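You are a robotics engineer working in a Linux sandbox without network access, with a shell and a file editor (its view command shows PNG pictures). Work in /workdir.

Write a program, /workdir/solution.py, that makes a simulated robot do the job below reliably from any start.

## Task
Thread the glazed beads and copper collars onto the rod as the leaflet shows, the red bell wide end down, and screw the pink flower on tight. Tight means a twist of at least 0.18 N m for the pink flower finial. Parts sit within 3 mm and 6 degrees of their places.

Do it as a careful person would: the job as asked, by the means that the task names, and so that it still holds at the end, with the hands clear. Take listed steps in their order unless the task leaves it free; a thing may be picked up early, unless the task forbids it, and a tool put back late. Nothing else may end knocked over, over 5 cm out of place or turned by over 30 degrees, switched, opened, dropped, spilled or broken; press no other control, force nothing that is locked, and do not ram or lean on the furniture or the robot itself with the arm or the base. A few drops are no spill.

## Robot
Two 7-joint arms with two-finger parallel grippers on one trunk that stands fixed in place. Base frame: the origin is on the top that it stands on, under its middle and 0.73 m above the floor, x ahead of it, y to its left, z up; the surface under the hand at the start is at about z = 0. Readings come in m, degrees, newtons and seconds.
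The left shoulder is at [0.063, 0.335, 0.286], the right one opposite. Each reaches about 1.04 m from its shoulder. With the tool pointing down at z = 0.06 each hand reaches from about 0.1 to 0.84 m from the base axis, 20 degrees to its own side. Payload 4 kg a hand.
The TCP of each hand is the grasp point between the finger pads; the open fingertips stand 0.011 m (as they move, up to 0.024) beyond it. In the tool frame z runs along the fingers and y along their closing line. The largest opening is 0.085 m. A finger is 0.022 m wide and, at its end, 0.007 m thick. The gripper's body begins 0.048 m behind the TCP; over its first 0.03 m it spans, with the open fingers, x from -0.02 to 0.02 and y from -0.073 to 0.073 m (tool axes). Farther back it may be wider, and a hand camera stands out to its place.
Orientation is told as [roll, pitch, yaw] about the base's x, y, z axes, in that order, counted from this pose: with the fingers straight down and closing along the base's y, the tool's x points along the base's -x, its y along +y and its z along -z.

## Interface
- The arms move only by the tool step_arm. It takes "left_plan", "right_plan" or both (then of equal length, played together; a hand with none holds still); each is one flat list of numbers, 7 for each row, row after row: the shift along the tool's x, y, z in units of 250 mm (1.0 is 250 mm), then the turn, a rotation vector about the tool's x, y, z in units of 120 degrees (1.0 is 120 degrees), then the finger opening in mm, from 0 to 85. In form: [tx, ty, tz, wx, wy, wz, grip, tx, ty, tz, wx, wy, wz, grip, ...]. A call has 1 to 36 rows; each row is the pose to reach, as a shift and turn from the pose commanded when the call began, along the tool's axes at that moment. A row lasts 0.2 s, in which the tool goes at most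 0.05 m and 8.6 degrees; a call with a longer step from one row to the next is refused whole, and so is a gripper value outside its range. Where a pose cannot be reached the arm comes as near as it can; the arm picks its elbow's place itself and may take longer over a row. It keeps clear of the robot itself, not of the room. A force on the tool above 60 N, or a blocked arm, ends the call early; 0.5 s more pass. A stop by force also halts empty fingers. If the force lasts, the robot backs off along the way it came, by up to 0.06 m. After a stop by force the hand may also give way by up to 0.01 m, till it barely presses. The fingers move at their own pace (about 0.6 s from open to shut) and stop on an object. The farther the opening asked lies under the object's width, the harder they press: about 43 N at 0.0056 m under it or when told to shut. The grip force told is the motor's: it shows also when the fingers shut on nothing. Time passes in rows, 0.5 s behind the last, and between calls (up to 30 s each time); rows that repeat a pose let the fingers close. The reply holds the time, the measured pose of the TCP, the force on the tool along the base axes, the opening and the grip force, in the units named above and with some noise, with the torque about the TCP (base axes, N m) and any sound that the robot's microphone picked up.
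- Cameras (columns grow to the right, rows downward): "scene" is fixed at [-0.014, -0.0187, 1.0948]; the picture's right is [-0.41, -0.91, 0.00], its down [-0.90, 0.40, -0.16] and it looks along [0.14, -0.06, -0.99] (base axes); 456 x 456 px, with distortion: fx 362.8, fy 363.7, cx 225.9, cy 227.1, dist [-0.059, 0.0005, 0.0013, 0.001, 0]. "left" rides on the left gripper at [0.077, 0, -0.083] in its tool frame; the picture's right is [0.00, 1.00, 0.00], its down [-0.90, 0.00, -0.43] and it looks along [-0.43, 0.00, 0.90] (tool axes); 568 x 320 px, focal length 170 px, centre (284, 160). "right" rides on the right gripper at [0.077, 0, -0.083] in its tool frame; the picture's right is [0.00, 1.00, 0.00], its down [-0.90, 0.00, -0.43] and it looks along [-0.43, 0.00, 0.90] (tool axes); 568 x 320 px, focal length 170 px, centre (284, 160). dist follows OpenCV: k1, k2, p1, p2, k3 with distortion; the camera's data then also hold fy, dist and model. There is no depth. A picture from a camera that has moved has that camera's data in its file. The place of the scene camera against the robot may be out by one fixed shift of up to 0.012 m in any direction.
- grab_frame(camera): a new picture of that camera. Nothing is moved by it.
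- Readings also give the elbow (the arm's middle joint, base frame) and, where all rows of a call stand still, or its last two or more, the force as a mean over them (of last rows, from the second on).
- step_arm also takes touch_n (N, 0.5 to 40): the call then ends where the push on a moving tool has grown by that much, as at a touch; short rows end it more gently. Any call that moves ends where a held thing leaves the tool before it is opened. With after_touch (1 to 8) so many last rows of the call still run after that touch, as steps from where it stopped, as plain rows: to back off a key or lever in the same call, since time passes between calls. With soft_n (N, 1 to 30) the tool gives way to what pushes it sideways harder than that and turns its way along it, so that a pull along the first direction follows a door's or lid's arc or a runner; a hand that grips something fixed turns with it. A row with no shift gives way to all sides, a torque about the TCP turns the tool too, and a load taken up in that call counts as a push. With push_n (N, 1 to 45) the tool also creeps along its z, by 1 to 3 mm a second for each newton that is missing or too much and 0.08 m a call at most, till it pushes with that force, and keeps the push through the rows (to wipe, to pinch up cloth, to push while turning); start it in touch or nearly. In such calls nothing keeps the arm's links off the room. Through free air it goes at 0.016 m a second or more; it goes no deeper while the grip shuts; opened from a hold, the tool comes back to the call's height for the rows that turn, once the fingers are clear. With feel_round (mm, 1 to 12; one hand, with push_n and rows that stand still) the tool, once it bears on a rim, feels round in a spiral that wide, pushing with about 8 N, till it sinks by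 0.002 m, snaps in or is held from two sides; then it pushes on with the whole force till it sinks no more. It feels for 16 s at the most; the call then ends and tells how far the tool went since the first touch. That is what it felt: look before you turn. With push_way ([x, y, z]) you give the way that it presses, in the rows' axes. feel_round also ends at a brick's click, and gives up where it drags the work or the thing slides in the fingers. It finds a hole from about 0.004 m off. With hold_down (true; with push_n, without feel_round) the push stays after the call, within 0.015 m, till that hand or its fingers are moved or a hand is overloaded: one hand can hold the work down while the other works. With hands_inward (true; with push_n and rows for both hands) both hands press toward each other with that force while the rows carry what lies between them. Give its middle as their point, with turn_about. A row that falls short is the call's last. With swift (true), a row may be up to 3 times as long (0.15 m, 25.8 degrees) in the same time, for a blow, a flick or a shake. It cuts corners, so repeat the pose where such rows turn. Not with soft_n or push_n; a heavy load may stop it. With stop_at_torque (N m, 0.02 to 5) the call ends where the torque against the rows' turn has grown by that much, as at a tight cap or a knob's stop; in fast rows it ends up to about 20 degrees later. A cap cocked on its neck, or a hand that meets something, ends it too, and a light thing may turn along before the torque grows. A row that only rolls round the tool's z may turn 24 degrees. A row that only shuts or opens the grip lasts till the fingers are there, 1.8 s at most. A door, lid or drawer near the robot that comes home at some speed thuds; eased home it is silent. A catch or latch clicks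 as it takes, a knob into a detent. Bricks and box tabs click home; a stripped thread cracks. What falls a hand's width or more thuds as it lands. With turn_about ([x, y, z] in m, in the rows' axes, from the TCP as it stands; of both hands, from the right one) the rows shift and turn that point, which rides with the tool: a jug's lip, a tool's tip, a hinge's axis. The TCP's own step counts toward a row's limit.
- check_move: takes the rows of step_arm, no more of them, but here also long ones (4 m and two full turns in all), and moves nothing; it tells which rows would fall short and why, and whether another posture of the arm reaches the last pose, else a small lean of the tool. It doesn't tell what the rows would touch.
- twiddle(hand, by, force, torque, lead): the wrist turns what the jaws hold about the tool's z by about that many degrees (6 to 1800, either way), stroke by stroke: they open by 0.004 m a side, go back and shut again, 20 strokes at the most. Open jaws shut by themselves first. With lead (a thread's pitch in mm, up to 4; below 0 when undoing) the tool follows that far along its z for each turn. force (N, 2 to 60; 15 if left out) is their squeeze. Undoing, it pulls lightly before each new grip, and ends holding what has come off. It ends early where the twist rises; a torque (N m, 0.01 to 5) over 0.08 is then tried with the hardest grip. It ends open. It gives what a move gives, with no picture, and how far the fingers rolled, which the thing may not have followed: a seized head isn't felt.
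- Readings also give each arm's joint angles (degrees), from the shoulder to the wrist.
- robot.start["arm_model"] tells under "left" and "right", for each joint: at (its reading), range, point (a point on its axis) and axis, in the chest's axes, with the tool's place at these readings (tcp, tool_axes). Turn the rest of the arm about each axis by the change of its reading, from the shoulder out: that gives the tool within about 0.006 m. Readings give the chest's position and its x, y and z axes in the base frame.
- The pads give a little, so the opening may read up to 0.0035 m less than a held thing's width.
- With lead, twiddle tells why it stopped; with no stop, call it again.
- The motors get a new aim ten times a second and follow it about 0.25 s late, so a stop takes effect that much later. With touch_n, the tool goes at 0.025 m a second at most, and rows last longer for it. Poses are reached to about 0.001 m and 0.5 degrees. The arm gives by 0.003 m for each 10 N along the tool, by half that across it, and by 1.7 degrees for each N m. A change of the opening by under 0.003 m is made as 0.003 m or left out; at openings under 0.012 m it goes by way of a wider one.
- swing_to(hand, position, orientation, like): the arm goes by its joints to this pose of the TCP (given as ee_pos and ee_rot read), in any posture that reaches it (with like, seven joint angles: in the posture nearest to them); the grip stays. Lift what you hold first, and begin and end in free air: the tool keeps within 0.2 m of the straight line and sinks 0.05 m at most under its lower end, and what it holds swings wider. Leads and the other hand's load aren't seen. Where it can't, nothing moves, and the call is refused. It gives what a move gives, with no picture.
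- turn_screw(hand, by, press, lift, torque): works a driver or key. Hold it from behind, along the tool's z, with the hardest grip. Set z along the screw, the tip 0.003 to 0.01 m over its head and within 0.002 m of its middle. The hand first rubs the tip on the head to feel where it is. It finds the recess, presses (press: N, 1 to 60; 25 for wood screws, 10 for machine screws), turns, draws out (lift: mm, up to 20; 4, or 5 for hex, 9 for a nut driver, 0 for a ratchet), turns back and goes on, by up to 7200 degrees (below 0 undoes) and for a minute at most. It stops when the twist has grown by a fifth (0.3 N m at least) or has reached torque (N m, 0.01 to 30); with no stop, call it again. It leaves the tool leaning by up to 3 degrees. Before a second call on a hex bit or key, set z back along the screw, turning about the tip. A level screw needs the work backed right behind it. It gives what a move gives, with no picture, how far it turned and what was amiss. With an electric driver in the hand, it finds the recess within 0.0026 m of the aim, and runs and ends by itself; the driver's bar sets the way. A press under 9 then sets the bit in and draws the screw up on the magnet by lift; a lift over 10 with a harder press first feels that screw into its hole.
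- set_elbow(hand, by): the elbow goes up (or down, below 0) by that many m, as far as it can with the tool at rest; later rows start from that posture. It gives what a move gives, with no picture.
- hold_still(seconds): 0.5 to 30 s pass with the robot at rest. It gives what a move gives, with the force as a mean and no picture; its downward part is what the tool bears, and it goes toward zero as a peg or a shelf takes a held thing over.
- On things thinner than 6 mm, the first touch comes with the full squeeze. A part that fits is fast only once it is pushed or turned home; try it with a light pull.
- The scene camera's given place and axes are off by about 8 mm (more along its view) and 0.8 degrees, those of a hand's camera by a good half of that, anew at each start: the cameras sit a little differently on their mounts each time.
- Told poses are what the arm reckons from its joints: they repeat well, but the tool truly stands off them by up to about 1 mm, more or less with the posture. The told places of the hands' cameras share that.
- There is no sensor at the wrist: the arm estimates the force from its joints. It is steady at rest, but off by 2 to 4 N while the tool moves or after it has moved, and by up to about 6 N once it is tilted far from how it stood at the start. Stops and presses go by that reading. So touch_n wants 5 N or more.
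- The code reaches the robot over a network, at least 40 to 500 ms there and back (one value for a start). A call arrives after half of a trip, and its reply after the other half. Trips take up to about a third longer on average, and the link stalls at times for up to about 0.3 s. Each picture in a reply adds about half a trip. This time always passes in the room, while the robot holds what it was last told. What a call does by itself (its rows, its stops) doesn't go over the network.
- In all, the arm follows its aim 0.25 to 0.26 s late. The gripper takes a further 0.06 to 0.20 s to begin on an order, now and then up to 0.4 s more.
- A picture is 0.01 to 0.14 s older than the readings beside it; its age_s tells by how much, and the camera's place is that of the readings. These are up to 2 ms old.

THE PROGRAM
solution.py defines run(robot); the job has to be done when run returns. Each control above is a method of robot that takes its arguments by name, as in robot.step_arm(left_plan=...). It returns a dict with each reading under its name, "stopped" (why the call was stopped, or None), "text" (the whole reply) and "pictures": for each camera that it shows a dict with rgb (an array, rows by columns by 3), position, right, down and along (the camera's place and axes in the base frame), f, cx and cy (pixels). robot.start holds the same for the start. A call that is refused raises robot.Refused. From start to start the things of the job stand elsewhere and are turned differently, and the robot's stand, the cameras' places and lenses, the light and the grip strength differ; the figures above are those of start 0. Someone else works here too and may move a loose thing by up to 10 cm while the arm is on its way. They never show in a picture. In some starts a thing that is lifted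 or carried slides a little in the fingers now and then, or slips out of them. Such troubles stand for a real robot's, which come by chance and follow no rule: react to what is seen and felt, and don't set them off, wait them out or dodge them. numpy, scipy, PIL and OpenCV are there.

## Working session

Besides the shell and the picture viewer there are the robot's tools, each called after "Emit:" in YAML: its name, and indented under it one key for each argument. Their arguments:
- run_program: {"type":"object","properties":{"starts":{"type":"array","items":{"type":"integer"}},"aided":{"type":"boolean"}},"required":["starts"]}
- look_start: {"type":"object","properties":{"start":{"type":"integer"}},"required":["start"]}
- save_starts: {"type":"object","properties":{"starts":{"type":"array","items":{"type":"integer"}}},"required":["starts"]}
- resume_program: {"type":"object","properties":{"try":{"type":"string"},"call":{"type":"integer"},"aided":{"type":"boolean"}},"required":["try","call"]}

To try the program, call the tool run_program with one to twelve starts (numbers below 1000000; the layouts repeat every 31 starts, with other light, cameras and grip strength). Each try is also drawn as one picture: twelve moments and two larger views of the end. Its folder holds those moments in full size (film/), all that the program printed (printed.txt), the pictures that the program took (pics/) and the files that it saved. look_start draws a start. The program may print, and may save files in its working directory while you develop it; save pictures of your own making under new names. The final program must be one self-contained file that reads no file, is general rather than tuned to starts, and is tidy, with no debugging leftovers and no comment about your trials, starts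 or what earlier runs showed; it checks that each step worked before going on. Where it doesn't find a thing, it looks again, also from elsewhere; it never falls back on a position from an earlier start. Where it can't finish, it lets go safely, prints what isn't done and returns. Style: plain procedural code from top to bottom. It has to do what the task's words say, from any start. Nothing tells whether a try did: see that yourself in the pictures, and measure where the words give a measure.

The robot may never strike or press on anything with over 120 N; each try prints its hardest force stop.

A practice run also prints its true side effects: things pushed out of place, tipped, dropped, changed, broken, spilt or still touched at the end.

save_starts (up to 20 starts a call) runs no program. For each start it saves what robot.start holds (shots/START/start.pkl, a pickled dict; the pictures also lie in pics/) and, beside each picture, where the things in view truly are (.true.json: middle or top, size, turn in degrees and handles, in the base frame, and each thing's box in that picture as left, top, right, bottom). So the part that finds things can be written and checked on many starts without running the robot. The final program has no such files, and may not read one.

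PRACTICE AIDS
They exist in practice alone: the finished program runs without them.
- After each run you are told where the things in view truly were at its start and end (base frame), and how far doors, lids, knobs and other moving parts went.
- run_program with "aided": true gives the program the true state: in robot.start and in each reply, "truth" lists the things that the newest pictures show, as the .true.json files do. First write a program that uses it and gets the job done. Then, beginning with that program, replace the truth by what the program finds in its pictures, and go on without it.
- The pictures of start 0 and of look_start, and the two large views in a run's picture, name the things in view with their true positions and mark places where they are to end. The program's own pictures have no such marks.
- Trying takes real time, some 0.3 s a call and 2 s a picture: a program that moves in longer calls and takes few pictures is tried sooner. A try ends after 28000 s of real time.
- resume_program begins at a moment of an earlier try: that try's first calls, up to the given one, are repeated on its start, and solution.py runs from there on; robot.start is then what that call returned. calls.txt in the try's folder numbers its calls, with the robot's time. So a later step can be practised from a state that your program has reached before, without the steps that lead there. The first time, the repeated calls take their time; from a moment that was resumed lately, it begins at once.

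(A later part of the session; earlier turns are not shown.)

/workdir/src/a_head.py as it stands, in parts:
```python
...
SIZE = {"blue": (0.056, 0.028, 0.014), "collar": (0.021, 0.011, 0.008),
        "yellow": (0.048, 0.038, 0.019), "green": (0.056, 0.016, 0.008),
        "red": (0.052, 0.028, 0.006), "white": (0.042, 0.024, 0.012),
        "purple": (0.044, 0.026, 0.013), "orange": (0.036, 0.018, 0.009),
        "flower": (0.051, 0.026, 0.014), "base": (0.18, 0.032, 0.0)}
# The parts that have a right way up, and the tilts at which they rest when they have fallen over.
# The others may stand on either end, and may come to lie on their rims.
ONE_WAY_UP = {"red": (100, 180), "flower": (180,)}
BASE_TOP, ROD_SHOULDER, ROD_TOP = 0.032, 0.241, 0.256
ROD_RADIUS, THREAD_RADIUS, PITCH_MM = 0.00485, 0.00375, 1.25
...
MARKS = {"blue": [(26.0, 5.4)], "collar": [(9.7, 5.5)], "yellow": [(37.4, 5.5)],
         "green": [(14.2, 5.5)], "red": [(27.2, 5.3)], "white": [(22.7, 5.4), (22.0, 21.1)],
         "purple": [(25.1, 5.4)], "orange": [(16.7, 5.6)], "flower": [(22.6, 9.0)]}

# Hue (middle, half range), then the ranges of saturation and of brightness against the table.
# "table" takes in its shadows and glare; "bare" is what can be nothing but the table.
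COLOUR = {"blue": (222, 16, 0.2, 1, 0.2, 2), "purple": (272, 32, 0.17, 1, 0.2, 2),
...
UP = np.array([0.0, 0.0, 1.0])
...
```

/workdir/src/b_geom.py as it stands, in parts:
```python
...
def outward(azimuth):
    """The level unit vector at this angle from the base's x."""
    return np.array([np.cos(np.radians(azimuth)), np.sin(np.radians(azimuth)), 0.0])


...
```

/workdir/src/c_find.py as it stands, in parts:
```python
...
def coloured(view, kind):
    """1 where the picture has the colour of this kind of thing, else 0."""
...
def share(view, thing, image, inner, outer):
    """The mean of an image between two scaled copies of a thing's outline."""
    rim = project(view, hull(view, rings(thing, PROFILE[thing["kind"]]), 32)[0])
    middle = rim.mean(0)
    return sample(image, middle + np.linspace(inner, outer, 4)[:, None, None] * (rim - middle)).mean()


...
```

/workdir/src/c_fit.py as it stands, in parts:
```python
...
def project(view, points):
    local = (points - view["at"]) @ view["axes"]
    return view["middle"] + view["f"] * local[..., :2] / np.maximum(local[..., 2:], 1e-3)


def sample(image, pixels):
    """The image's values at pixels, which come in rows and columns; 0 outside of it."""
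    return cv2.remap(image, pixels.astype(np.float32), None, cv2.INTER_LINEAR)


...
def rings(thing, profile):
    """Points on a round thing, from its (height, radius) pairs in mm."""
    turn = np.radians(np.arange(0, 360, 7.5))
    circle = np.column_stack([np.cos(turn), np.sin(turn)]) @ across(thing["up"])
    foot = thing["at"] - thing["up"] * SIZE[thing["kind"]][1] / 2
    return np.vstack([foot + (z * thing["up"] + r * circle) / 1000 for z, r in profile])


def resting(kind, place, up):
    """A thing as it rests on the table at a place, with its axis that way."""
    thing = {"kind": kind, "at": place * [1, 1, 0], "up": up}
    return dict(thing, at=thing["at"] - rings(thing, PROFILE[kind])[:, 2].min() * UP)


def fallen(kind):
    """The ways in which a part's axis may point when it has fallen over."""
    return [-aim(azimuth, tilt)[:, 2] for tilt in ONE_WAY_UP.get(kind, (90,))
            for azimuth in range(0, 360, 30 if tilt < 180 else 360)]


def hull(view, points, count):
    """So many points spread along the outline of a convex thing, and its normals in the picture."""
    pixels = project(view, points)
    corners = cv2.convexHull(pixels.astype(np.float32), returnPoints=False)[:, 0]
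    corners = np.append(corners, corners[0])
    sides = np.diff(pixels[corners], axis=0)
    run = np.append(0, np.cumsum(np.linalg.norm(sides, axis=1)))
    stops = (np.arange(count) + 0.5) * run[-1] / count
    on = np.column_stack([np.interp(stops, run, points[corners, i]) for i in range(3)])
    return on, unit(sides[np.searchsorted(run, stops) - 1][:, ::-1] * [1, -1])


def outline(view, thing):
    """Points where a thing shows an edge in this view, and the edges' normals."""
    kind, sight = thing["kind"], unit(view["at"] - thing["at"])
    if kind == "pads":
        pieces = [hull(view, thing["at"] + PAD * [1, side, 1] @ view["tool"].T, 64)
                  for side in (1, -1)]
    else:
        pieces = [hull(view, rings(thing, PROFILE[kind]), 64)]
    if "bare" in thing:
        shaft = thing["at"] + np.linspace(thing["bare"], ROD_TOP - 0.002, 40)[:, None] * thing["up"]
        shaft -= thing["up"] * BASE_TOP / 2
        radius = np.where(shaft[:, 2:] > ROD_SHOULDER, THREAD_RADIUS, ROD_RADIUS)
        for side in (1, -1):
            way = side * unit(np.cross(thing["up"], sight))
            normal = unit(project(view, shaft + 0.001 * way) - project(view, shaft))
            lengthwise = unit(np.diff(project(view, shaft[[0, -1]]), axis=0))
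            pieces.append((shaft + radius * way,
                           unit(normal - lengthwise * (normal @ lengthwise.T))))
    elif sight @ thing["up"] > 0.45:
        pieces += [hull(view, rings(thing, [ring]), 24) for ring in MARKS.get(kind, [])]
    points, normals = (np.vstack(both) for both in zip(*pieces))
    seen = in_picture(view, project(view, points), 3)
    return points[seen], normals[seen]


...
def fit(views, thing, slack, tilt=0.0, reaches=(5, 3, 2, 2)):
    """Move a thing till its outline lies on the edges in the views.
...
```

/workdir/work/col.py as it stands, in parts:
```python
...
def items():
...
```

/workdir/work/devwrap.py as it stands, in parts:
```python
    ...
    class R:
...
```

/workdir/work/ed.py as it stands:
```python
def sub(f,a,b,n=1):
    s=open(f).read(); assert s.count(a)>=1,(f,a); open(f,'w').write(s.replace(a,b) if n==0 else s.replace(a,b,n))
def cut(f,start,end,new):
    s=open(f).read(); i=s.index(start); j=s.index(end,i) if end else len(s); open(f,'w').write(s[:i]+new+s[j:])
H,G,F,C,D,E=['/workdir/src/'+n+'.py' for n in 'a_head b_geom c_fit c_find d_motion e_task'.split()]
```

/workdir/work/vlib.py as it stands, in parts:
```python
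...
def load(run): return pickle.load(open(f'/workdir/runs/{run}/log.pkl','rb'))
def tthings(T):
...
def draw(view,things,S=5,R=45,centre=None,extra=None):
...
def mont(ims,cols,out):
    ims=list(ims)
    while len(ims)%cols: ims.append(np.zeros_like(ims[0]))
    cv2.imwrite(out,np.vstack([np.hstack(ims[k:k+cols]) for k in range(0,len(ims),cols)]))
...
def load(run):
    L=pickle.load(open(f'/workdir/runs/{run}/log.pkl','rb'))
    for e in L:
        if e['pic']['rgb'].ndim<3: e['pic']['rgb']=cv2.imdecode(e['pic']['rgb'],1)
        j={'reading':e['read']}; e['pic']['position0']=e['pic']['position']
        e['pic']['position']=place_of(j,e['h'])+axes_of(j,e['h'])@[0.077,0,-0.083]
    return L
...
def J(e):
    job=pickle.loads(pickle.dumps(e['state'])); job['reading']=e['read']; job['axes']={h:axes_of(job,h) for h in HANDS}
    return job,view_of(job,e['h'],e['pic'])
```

Emit:
run_program:
  starts: [2,20]
  aided: true

```text
start 2: the program ran to its end; ended at 740 s after 279 calls; force stops 0; side effects: none; picture: runs/017_start2/film.png
truly, at the start (base frame, m): blue fluted bead middle [0.408, 0.031, 0.014], turned -2.0 degrees; copper collar middle [0.172, 0.207, 0.006], turned 9.0 degrees; yellow round bead middle [0.155, -0.141, 0.019], turned -158.0 degrees; green flat bead middle [0.474, 0.292, 0.008], turned -91.0 degrees; copper collar middle [0.059, 0.1, 0.006], turned -69.0 degrees; red bell bead middle [0.009, 0.195, 0.014], turned -8.0 degrees; white grooved bead middle [0.624, 0.327, 0.012], turned 79.0 degrees; copper collar middle [0.189, 0.259, 0.006], turned 169.0 degrees; purple barrel bead middle [0.192, 0.047, 0.013], turned -167.0 degrees; orange small bead middle [0.475, 0.412, 0.009], turned 133.0 degrees; pink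 flower finial middle [0.312, 0.334, 0.013], turned -76.0 degrees; glaze jar middle [0.449, -0.159, 0.053], turned -121.0 degrees; glaze jar middle [0.378, -0.251, 0.053], turned -135.0 degrees; totem base middle [0.293, 0.138, 0.128], turned -135.0 degrees; glaze jar middle [0.297, -0.332, 0.053], turned -149.0 degrees; totem leaflet middle [0.708, 0.15, 0.133], turned -133.0 degrees
truly, at the end (base frame, m): blue fluted bead middle [0.4, -0.021, 0.028], turned 120.0 degrees; copper collar middle [0.172, 0.207, 0.006], turned 9.0 degrees; yellow round bead middle [0.601, 0.341, 0.024], turned -36.0 degrees; green flat bead middle [0.474, 0.292, 0.008], turned -91.0 degrees; copper collar middle [0.059, 0.1, 0.006], turned -69.0 degrees; red bell bead middle [0.27, -0.114, 0.014], turned 23.0 degrees; white grooved bead middle [0.317, 0.341, 0.021], turned 170.0 degrees; copper collar middle [0.189, 0.259, 0.006], turned 169.0 degrees; purple barrel bead middle [0.357, 0.457, 0.022], turned 5.0 degrees; orange small bead middle [0.482, 0.42, 0.018], turned 14.0 degrees; pink flower finial middle [0.462, 0.148, 0.013], turned 82.0 degrees
...................................................................................................................................................................................................................................................................................................................................................................................................................................................................................................................................................................................................................................................................................................................................................................................................................................................................................................................................................................................................................................................................................................................................................................................................................................................................................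................................................................................................................................................................................................................................................................................................................................................................................................................................................................................................................................................................................................................................................................................................................................................................................................................................................................................................................................................................................................................................................................................................................................................................................................................................................................................................................

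start 20: the program ran to its end; ended at 806 s after 298 calls; force stops 0; side effects: none; picture: runs/017_start20/film.png
truly, at the start (base frame, m): blue fluted bead middle [0.189, 0.06, 0.014], turned 99.0 degrees; copper collar middle [0.269, -0.482, 0.006], turned 149.0 degrees; yellow round bead middle [0.319, -0.339, 0.019], turned -86.0 degrees; green flat bead middle [0.355, 0.17, 0.008], turned 48.0 degrees; copper collar middle [0.378, -0.427, 0.006], turned -75.0 degrees; red bell bead middle [0.45, -0.266, 0.014], turned -23.0 degrees; white grooved bead middle [0.445, 0.102, 0.012], turned 145.0 degrees; copper collar middle [0.443, -0.2, 0.006], turned -46.0 degrees; purple barrel bead middle [0.153, -0.318, 0.013], turned -68.0 degrees; orange small bead middle [0.262, -0.246, 0.009], turned 42.0 degrees; pink flower finial middle [0.282, 0.373, 0.013], turned -136.0 degrees; totem leaflet middle [0.601, 0.188, 0.133], turned -89.0 degrees; glaze jar middle [0.645, -0.425, 0.053], turned -104.0 degrees; glaze jar middle [0.645, -0.31, 0.053], turned -90.0 degrees; glaze jar middle [0.63, -0.195, 0.053], turned -76.0 degrees; totem base middle [0.31, -0.095, 0.128], turned -90.0 degrees
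truly, at the end (base frame, m): blue fluted bead middle [0.4, 0.06, 0.028], turned 120.0 degrees; copper collar middle [0.269, -0.482, 0.006], turned 149.0 degrees; yellow round bead middle [0.406, 0.295, 0.023], turned -8.0 degrees; green flat bead middle [0.355, 0.17, 0.008], turned 48.0 degrees; copper collar middle [0.378, -0.427, 0.006], turned -75.0 degrees; red bell bead middle [0.44, -0.292, 0.014], turned -166.0 degrees; white grooved bead middle [0.446, -0.18, 0.021], turned 0.0 degrees; purple barrel bead middle [0.317, -0.339, 0.022], turned 2.0 degrees; orange small bead middle [0.241, 0.26, 0.018], turned 142.0 degrees; pink flower finial middle [0.486, -0.345, 0.013], turned 13.0 degrees
.....................................................................................................................................................................................................................................................................................................................................................................................................................................................................................................................................................................................................................................................................................................................................................................................................................................................................................................................................................................................................................................................................................................................................................................................................................................................................................................................................................................................................................................................................................................................................................................................................................................................................................................................................................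..............................................................................................................................................................................................................................................................................................................................................................................................................................................................................................................................................................................................................................................................................................................................................................................................................................................
```

```bash
cd /workdir; grep -h "LAID\|trouble\|not taken\|Trace\|Error" runs/017_*/printed.txt | cut -c1-260 | sed "s/'size.*'yaw'/yaw/; s/'foot_top.*//"; cat > work/hv.py <<'EOF'
exec(open('/workdir/work/vlib.py').read())
import sys
ims=[]
for run in sys.argv[1:]:
  for i,e in enumerate(load(run)):
    if e['tag']!='hover': continue
    job,view=J(e); k=e['kind']
    T=[t for t in tthings(e['truth']) if t['kind']==k]
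    if not T: continue
    t=min(T,key=lambda t:np.linalg.norm(t['at']-view['tcp']))
    ims.append(draw(view,[],S=3,R=45,centre=project(view,t['at']),extra='%s %d %s %d'%(run[-3:],i,k,t['tilt'])))
mont(ims,7,'/workdir/work/a.png')
EOF
python work/hv.py 017_start2 017_start20
```

```text
trouble collar no clear way for a hand
LAID red [ 0.28  -0.14   0.014] axis [-0.3368  0.9254 -0.1736] {'name': 'red bell bead', 'centre': [0.27, -0.114, 0.014], yaw: 23.0, 'tilt': 180, 
LAID flower [0.48  0.18  0.013] axis [ 0.4924  0.8529 -0.1736] {'name': 'pink flower finial', 'centre': [0.462, 0.148, 0.013], yaw: 82.0, 'tilt': 0, 
LAID white [0.32  0.34  0.012] axis [ 0.1736  0.9848 -0.    ] {'name': 'white grooved bead', 'centre': [0.317, 0.341, 0.021], yaw: 170.0, 'tilt': 90, 
LAID yellow [0.6   0.34  0.019] axis [-0.1736  0.9848 -0.    ] {'name': 'yellow round bead', 'centre': [0.601, 0.341, 0.024], yaw: -36.0, 'tilt': 94, 
LAID purple [0.36  0.46  0.013] axis [ 0.1736 -0.9848 -0.    ] {'name': 'purple barrel bead', 'centre': [0.357, 0.457, 0.022], yaw: 5.0, 'tilt': 95, 
LAID orange [0.48  0.42  0.009] axis [-0.342   0.9397 -0.    ] {'name': 'orange small bead', 'centre': [0.482, 0.42, 0.018], yaw: 14.0, 'tilt': 85, 
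LAID blue [ 0.4   -0.02   0.014] axis [-0.866 -0.5   -0.   ] {'name': 'blue fluted bead', 'centre': [0.4, -0.021, 0.028], yaw: 120.0, 'tilt': 90, 
LAID collar [ 0.48   -0.14    0.0055] axis [-0. -1. -0.] {'name': 'copper collar', 'centre': [0.477, -0.158, 0.006], yaw: 31.0, 'tilt': 180, 
LAID red [ 0.44  -0.26   0.014] axis [-0.     -0.9848 -0.1736] {'name': 'red bell bead', 'centre': [0.44, -0.292, 0.014], yaw: -166.0, 'tilt': 180, 
LAID flower [ 0.48  -0.38   0.013] axis [-0.171  -0.9698 -0.1736] {'name': 'pink flower finial', 'centre': [0.486, -0.345, 0.013], yaw: 13.0, 'tilt': 0, 
LAID white [ 0.44  -0.18   0.012] axis [-0. -1. -0.] {'name': 'white grooved bead', 'centre': [0.446, -0.18, 0.021], yaw: 0.0, 'tilt': 90, 
LAID yellow [0.4   0.3   0.019] axis [-0.342  -0.9397 -0.    ] {'name': 'yellow round bead', 'centre': [0.406, 0.295, 0.023], yaw: -8.0, 'tilt': 94, 
LAID purple [ 0.32  -0.34   0.013] axis [-0. -1. -0.] {'name': 'purple barrel bead', 'centre': [0.317, -0.339, 0.022], yaw: 2.0, 'tilt': 85, 
LAID orange [0.24  0.26  0.009] axis [ 0.6428  0.766  -0.    ] {'name': 'orange small bead', 'centre': [0.241, 0.26, 0.018], yaw: 142.0, 'tilt': 95, 
LAID blue [0.4   0.06  0.014] axis [-0.866 -0.5   -0.   ] {'name': 'blue fluted bead', 'centre': [0.4, 0.06, 0.028], yaw: 120.0, 'tilt': 90, 
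```

View /workdir/work/a.png

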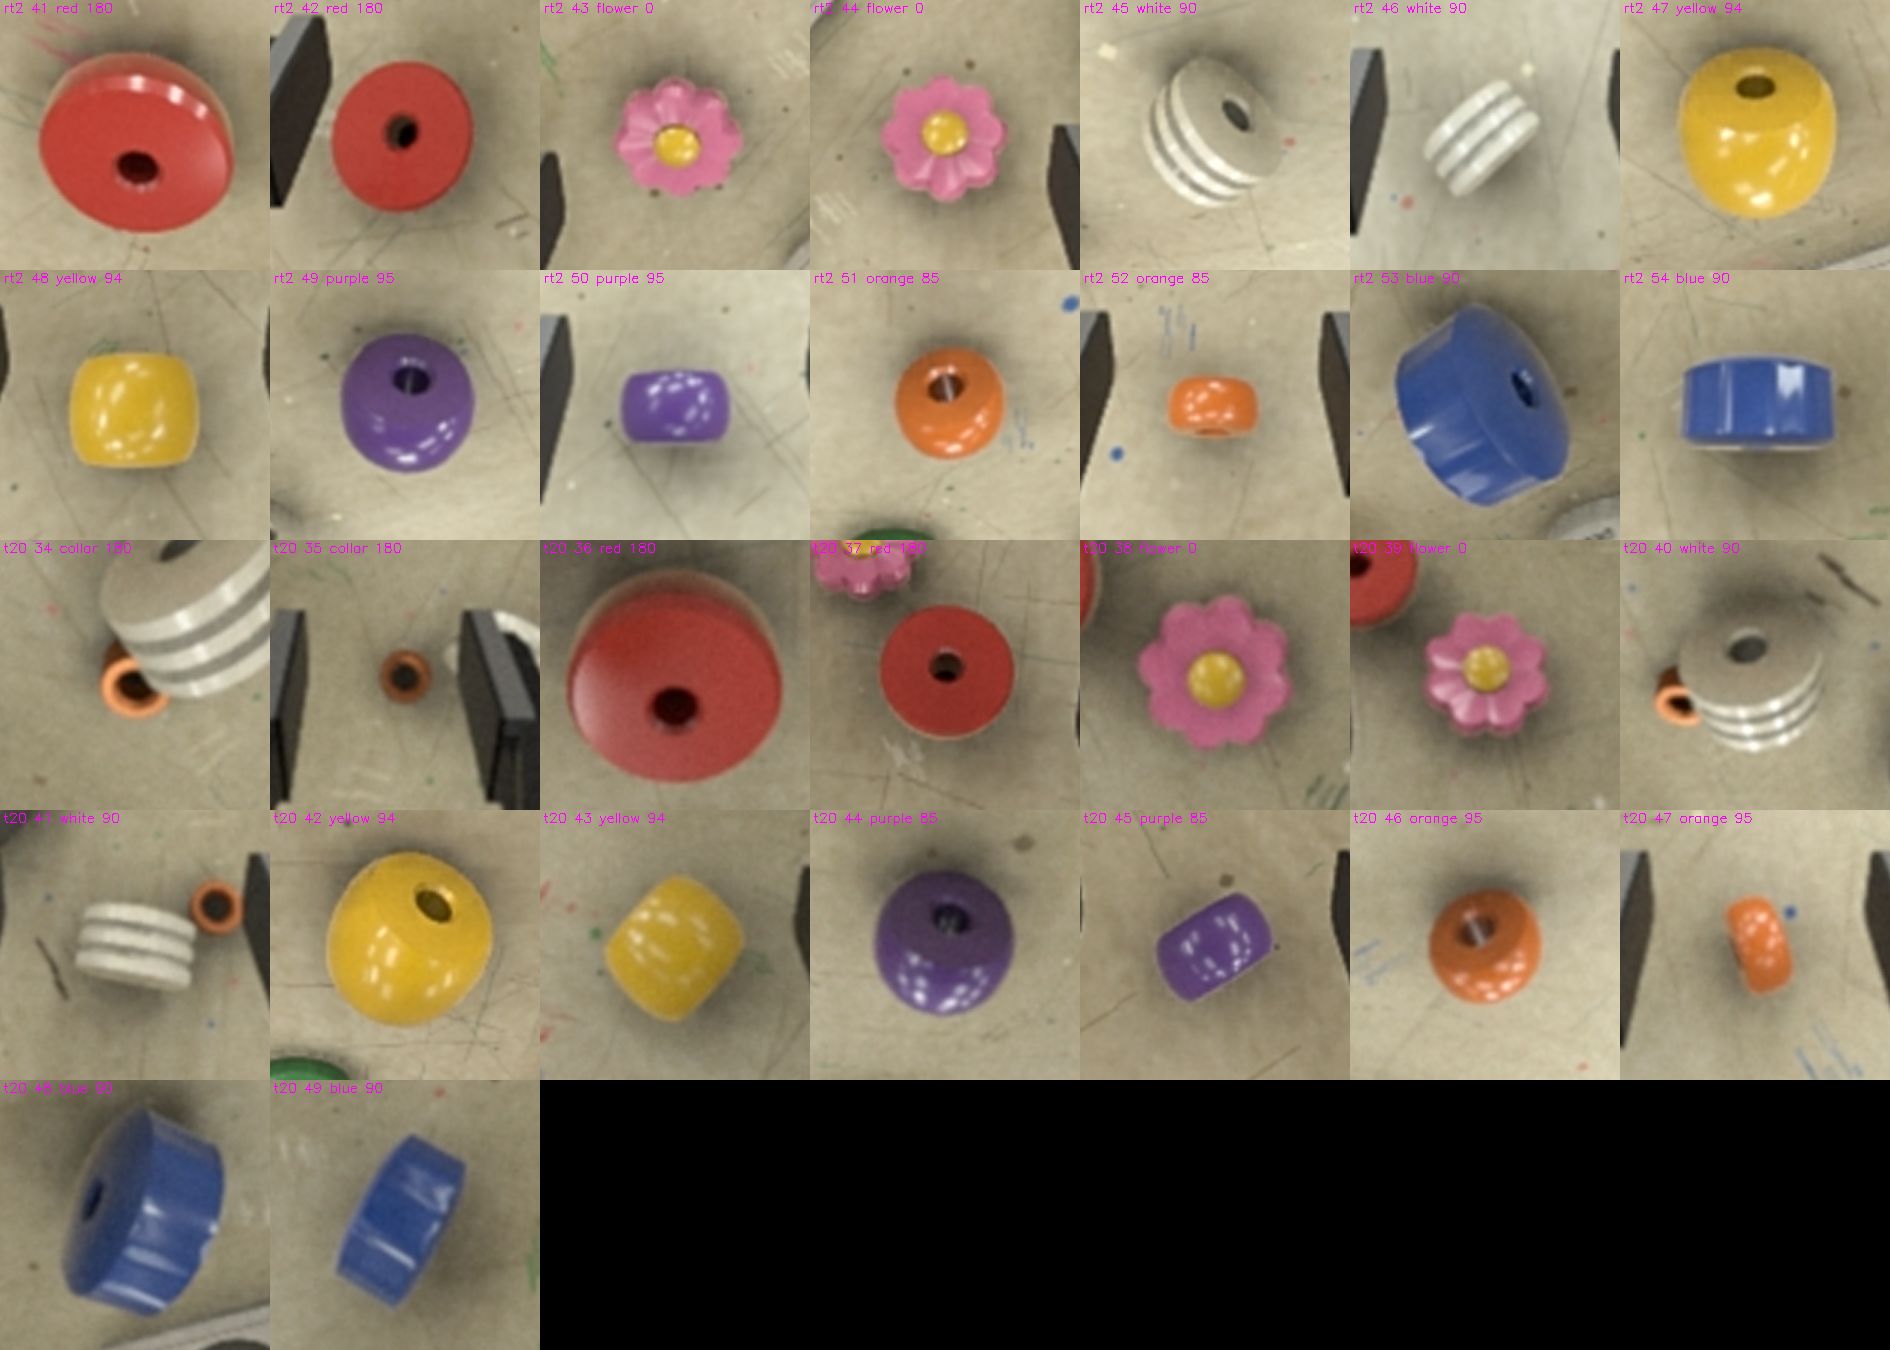

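```bash
cd /workdir; python - <<'EOF'
exec(open('/workdir/work/ed.py').read())
cut(H,'# The parts that have a right way up','BASE_TOP, ROD','''ONE_WAY_UP = ("red", "flower")      # the others may stand on either end
''')
cut(F,'def resting','def hull','''def fallen(kind):
    """The ways in which a part's axis may point when it has fallen over."""
    return [-UP] if kind in ONE_WAY_UP else [outward(azimuth) for azimuth in range(0, 180, 20)]


def resting(view, kind, place, up):
    """A thing with this axis that rests on the table, in the line of sight to a place."""
    rise = SIZE[kind][1 if up[2] else 0] / 2 - place[2]
    return {"kind": kind, "up": up,
            "at": place + (view["at"] - place) * rise / (view["at"][2] - place[2])}


''')
sub(F,'''    elif sight @ thing["up"] > 0.45:
        pieces += [hull(view, rings(thing, [ring]), 24) for ring in MARKS.get(kind, [])]''','''    elif sight @ thing["up"] > 0.45:
        pieces += [hull(view, rings(thing, [ring]), 24) for ring in MARKS.get(kind, [])]
    elif sight @ thing["up"] < -0.45:
        pieces.append(hull(view, rings(thing, [HOLE]), 24))''')
sub(H,'''
# Hue (middle''','''HOLE = (1.0, 5.4)           # what shows from below

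# Hue (middle''')
EOF
cat > work/pc.py <<'EOF'
exec(open('/workdir/work/vlib.py').read())
import sys
def score(view,t):
    c=coloured(view,t['kind']); return t['match'],share(view,t,c,.7,.95),share(view,t,c,1.08,1.4)
def comp(view,part):
    k=part['kind']; out=[]
    for up in [UP]+fallen(k):
        t=fit([view],resting(view,k,part['at'],up),(.01,.01,0),reaches=(8,5,3,2,2)); out.append((t,)+score(view,t))
    return out
ims=[]
for run in sys.argv[1:]:
  L=load(run)
  for i,e in enumerate(L):
    if e['tag'] not in('hover','take') or e['state']['held']: continue
    job,view=J(e); k=e['kind']
    if e['tag']=='take' and run.startswith('017'): continue
    T=[t for t in tthings(e['truth']) if t['kind']==k]
    if not T: continue
    t=min(T,key=lambda t:np.linalg.norm(t['at']-view['tcp']))
    if np.linalg.norm((t['at']-view['tcp'])[:2])>0.11: continue
    part=dict(t,at=t['at']+[.003,-.002,0]); R=comp(view,part); b=max(R[1:],key=lambda r:r[1]+r[2]-r[3])
    eye=lambda th: sample(coloured(view,'yellow'),project(view,rings(th,[(24,4)]))[None]).mean()
    print(run[-7:],i,k,t['tilt'],'upright',np.array(R[0][1:]),'fallen',np.array(b[1:]),'diff %.2f'%(sum(R[0][1:3])-R[0][3]-sum(b[1:3])+b[3]),'err %.1f'%(1000*np.linalg.norm(b[0]['at']-t['at'])),eye(R[0][0]) if k=='flower' else '')
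    if t['tilt']>20: ims.append(draw(view,[b[0]],S=3,R=45,extra='%d %s %d'%(i,k,t['tilt'])))
if ims: mont(ims,7,'/workdir/work/a.png')
EOF
python work/pc.py 017_start2 017_start20 > work/o1.txt &
sed -i 's#if ims: mont#if ims and sys.argv[1].startswith("017"): mont#' work/pc.py; sleep 1; python work/pc.py $(cd runs; ls -d 014_* 016_*) > work/o2.txt; wait; cat work/o1.txt; wc -l work/o2.txt; awk '$4>20' work/o2.txt | head -20; echo; python - <<'EOF'
import re,collections,numpy as np
np.set_printoptions(precision=2,suppress=True)
D=collections.defaultdict(list)
for l in open('/workdir/work/o2.txt'):
    w=l.split()
    if int(w[3])<20: D[w[2]].append([float(x) for x in re.findall(r'-?\d+\.?\d*',l.split('upright')[1])])
for k,v in D.items():
    a=np.array(v); print(k,len(a),'match',np.sort(a[:,0])[:4],'diff',np.sort(a[:,6])[:4],'fallen match',np.sort(a[:,3])[-3:], np.sort(a[:,-1])[:4] if k=='flower' else '')
EOF
```

```text
_start2 41 red 180 upright [0.33 0.57 0.25] fallen [0.7  0.91 0.01] diff -0.95 err 1.7 
_start2 42 red 180 upright [0.55 1.   0.14] fallen [1. 1. 0.] diff -0.59 err 0.5 
_start2 43 flower 0 upright [0.76 0.92 0.01] fallen [0.53 0.96 0.01] diff 0.19 err 2.3 0.9746501
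_start2 44 flower 0 upright [0.66 0.95 0.02] fallen [0.45 0.95 0.01] diff 0.20 err 1.2 0.9998779
_start2 45 white 90 upright [0.34 0.2  0.07] fallen [0.75 0.22 0.  ] diff -0.49 err 0.6 
_start2 46 white 90 upright [0.35 0.39 0.04] fallen [0.94 0.68 0.  ] diff -0.91 err 1.3 
_start2 47 yellow 94 upright [0.45 0.97 0.02] fallen [0.85 0.98 0.  ] diff -0.43 err 0.7 
_start2 48 yellow 94 upright [0.34 0.87 0.04] fallen [0.73 0.96 0.  ] diff -0.52 err 1.6 
_start2 49 purple 95 upright [0.38 0.97 0.18] fallen [0.82 0.96 0.  ] diff -0.61 err 0.9 
_start2 50 purple 95 upright [0.41 0.55 0.  ] fallen [0.59 0.82 0.  ] diff -0.45 err 1.5 
_start2 51 orange 85 upright [0.39 0.97 0.25] fallen [0.76 0.99 0.04] diff -0.59 err 1.2 
_start2 52 orange 85 upright [0.35 0.61 0.03] fallen [0.75 0.95 0.07] diff -0.71 err 1.2 
_start2 53 blue 90 upright [0.24 0.84 0.17] fallen [0.45 0.84 0.  ] diff -0.37 err 2.5 
_start2 54 blue 90 upright [0.25 0.45 0.01] fallen [0.47 0.85 0.06] diff -0.56 err 3.2 
start20 34 collar 180 upright [0.62 0.59 0.07] fallen [0.48 0.61 0.07] diff 0.13 err 5.5 
start20 35 collar 180 upright [0.97 0.97 0.05] fallen [0.69 0.93 0.27] diff 0.54 err 5.1 
start20 36 red 180 upright [0.35 0.54 0.18] fallen [0.61 0.84 0.  ] diff -0.74 err 0.6 
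start20 37 red 180 upright [0.36 1.   0.16] fallen [0.93 1.   0.  ] diff -0.73 err 0.4 
start20 38 flower 0 upright [0.58 0.95 0.03] fallen [0.42 0.96 0.01] diff 0.13 err 0.4 1.0
start20 39 flower 0 upright [0.67 0.92 0.02] fallen [0.49 0.92 0.02] diff 0.17 err 2.3 1.0
start20 40 white 90 upright [0.39 0.21 0.06] fallen [0.53 0.22 0.  ] diff -0.22 err 2.0 
start20 41 white 90 upright [0.36 0.24 0.02] fallen [0.44 0.43 0.  ] diff -0.29 err 0.1 
start20 42 yellow 94 upright [0.54 0.98 0.04] fallen [0.55 0.96 0.  ] diff -0.02 err 1.4 
start20 43 yellow 94 upright [0.4  0.91 0.04] fallen [0.62 0.96 0.  ] diff -0.31 err 1.3 
start20 44 purple 85 upright [0.38 0.95 0.07] fallen [0.67 0.9  0.  ] diff -0.31 err 1.4 
start20 45 purple 85 upright [0.38 0.56 0.  ] fallen [0.53 0.85 0.03] diff -0.41 err 0.9 
start20 46 orange 95 upright [0.51 0.99 0.14] fallen [0.8  0.98 0.03] diff -0.39 err 0.8 
start20 47 orange 95 upright [0.4  0.59 0.03] fallen [0.64 0.95 0.11] diff -0.51 err 2.0 
start20 48 blue 90 upright [0.24 0.74 0.17] fallen [0.45 0.89 0.02] diff -0.51 err 2.3 
start20 49 blue 90 upright [0.18 0.46 0.02] fallen [0.39 0.88 0.08] diff -0.57 err 0.6 
191 work/o2.txt
start17 48 collar 90 upright [0.51 0.96 0.14] fallen [0.86 0.98 0.04] diff -0.47 err 0.6 
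start17 78 collar 90 upright [0.62 0.99 0.12] fallen [0.8  1.   0.03] diff -0.27 err 0.6 
start17 252 flower 180 upright [0.48 0.87 0.  ] fallen [0.51 0.92 0.  ] diff -0.08 err 1.0 0.0
start17 343 flower 46 upright [0.29 0.89 0.35] fallen [0.38 0.82 0.27] diff -0.10 err 8.3 0.6283162

blue 20 match [0.64 0.77 0.78 0.78] diff [0.61 0.72 0.73 0.74] fallen match [0.39 0.4  0.4 ] 
collar 47 match [0.88 0.89 0.89 0.91] diff [0.18 0.21 0.24 0.25] fallen match [0.73 0.74 0.75] 
yellow 16 match [0.64 0.92 0.94 0.94] diff [0.14 0.34 0.35 0.38] fallen match [0.61 0.64 0.66] 
green 19 match [0.78 0.86 0.87 0.88] diff [0.94 1.05 1.06 1.08] fallen match [0.32 0.35 0.39] 
red 17 match [0.76 0.88 0.88 0.89] diff [0.58 0.62 0.71 0.71] fallen match [0.41 0.43 0.43] 
white 15 match [0.79 0.8  0.81 0.83] diff [0.44 0.52 0.53 0.55] fallen match [0.39 0.39 0.43] 
purple 19 match [0.83 0.86 0.86 0.88] diff [0.5  0.52 0.57 0.57] fallen match [0.48 0.48 0.48] 
orange 15 match [0.84 0.86 0.91 0.93] diff [0.49 0.53 0.58 0.58] fallen match [0.47 0.5  0.51] 
flower 19 match [0.59 0.59 0.61 0.61] diff [-0.02 -0.    0.02  0.03] fallen match [0.58 0.58 0.6 ] [0.88 0.89 0.91 0.93]
```

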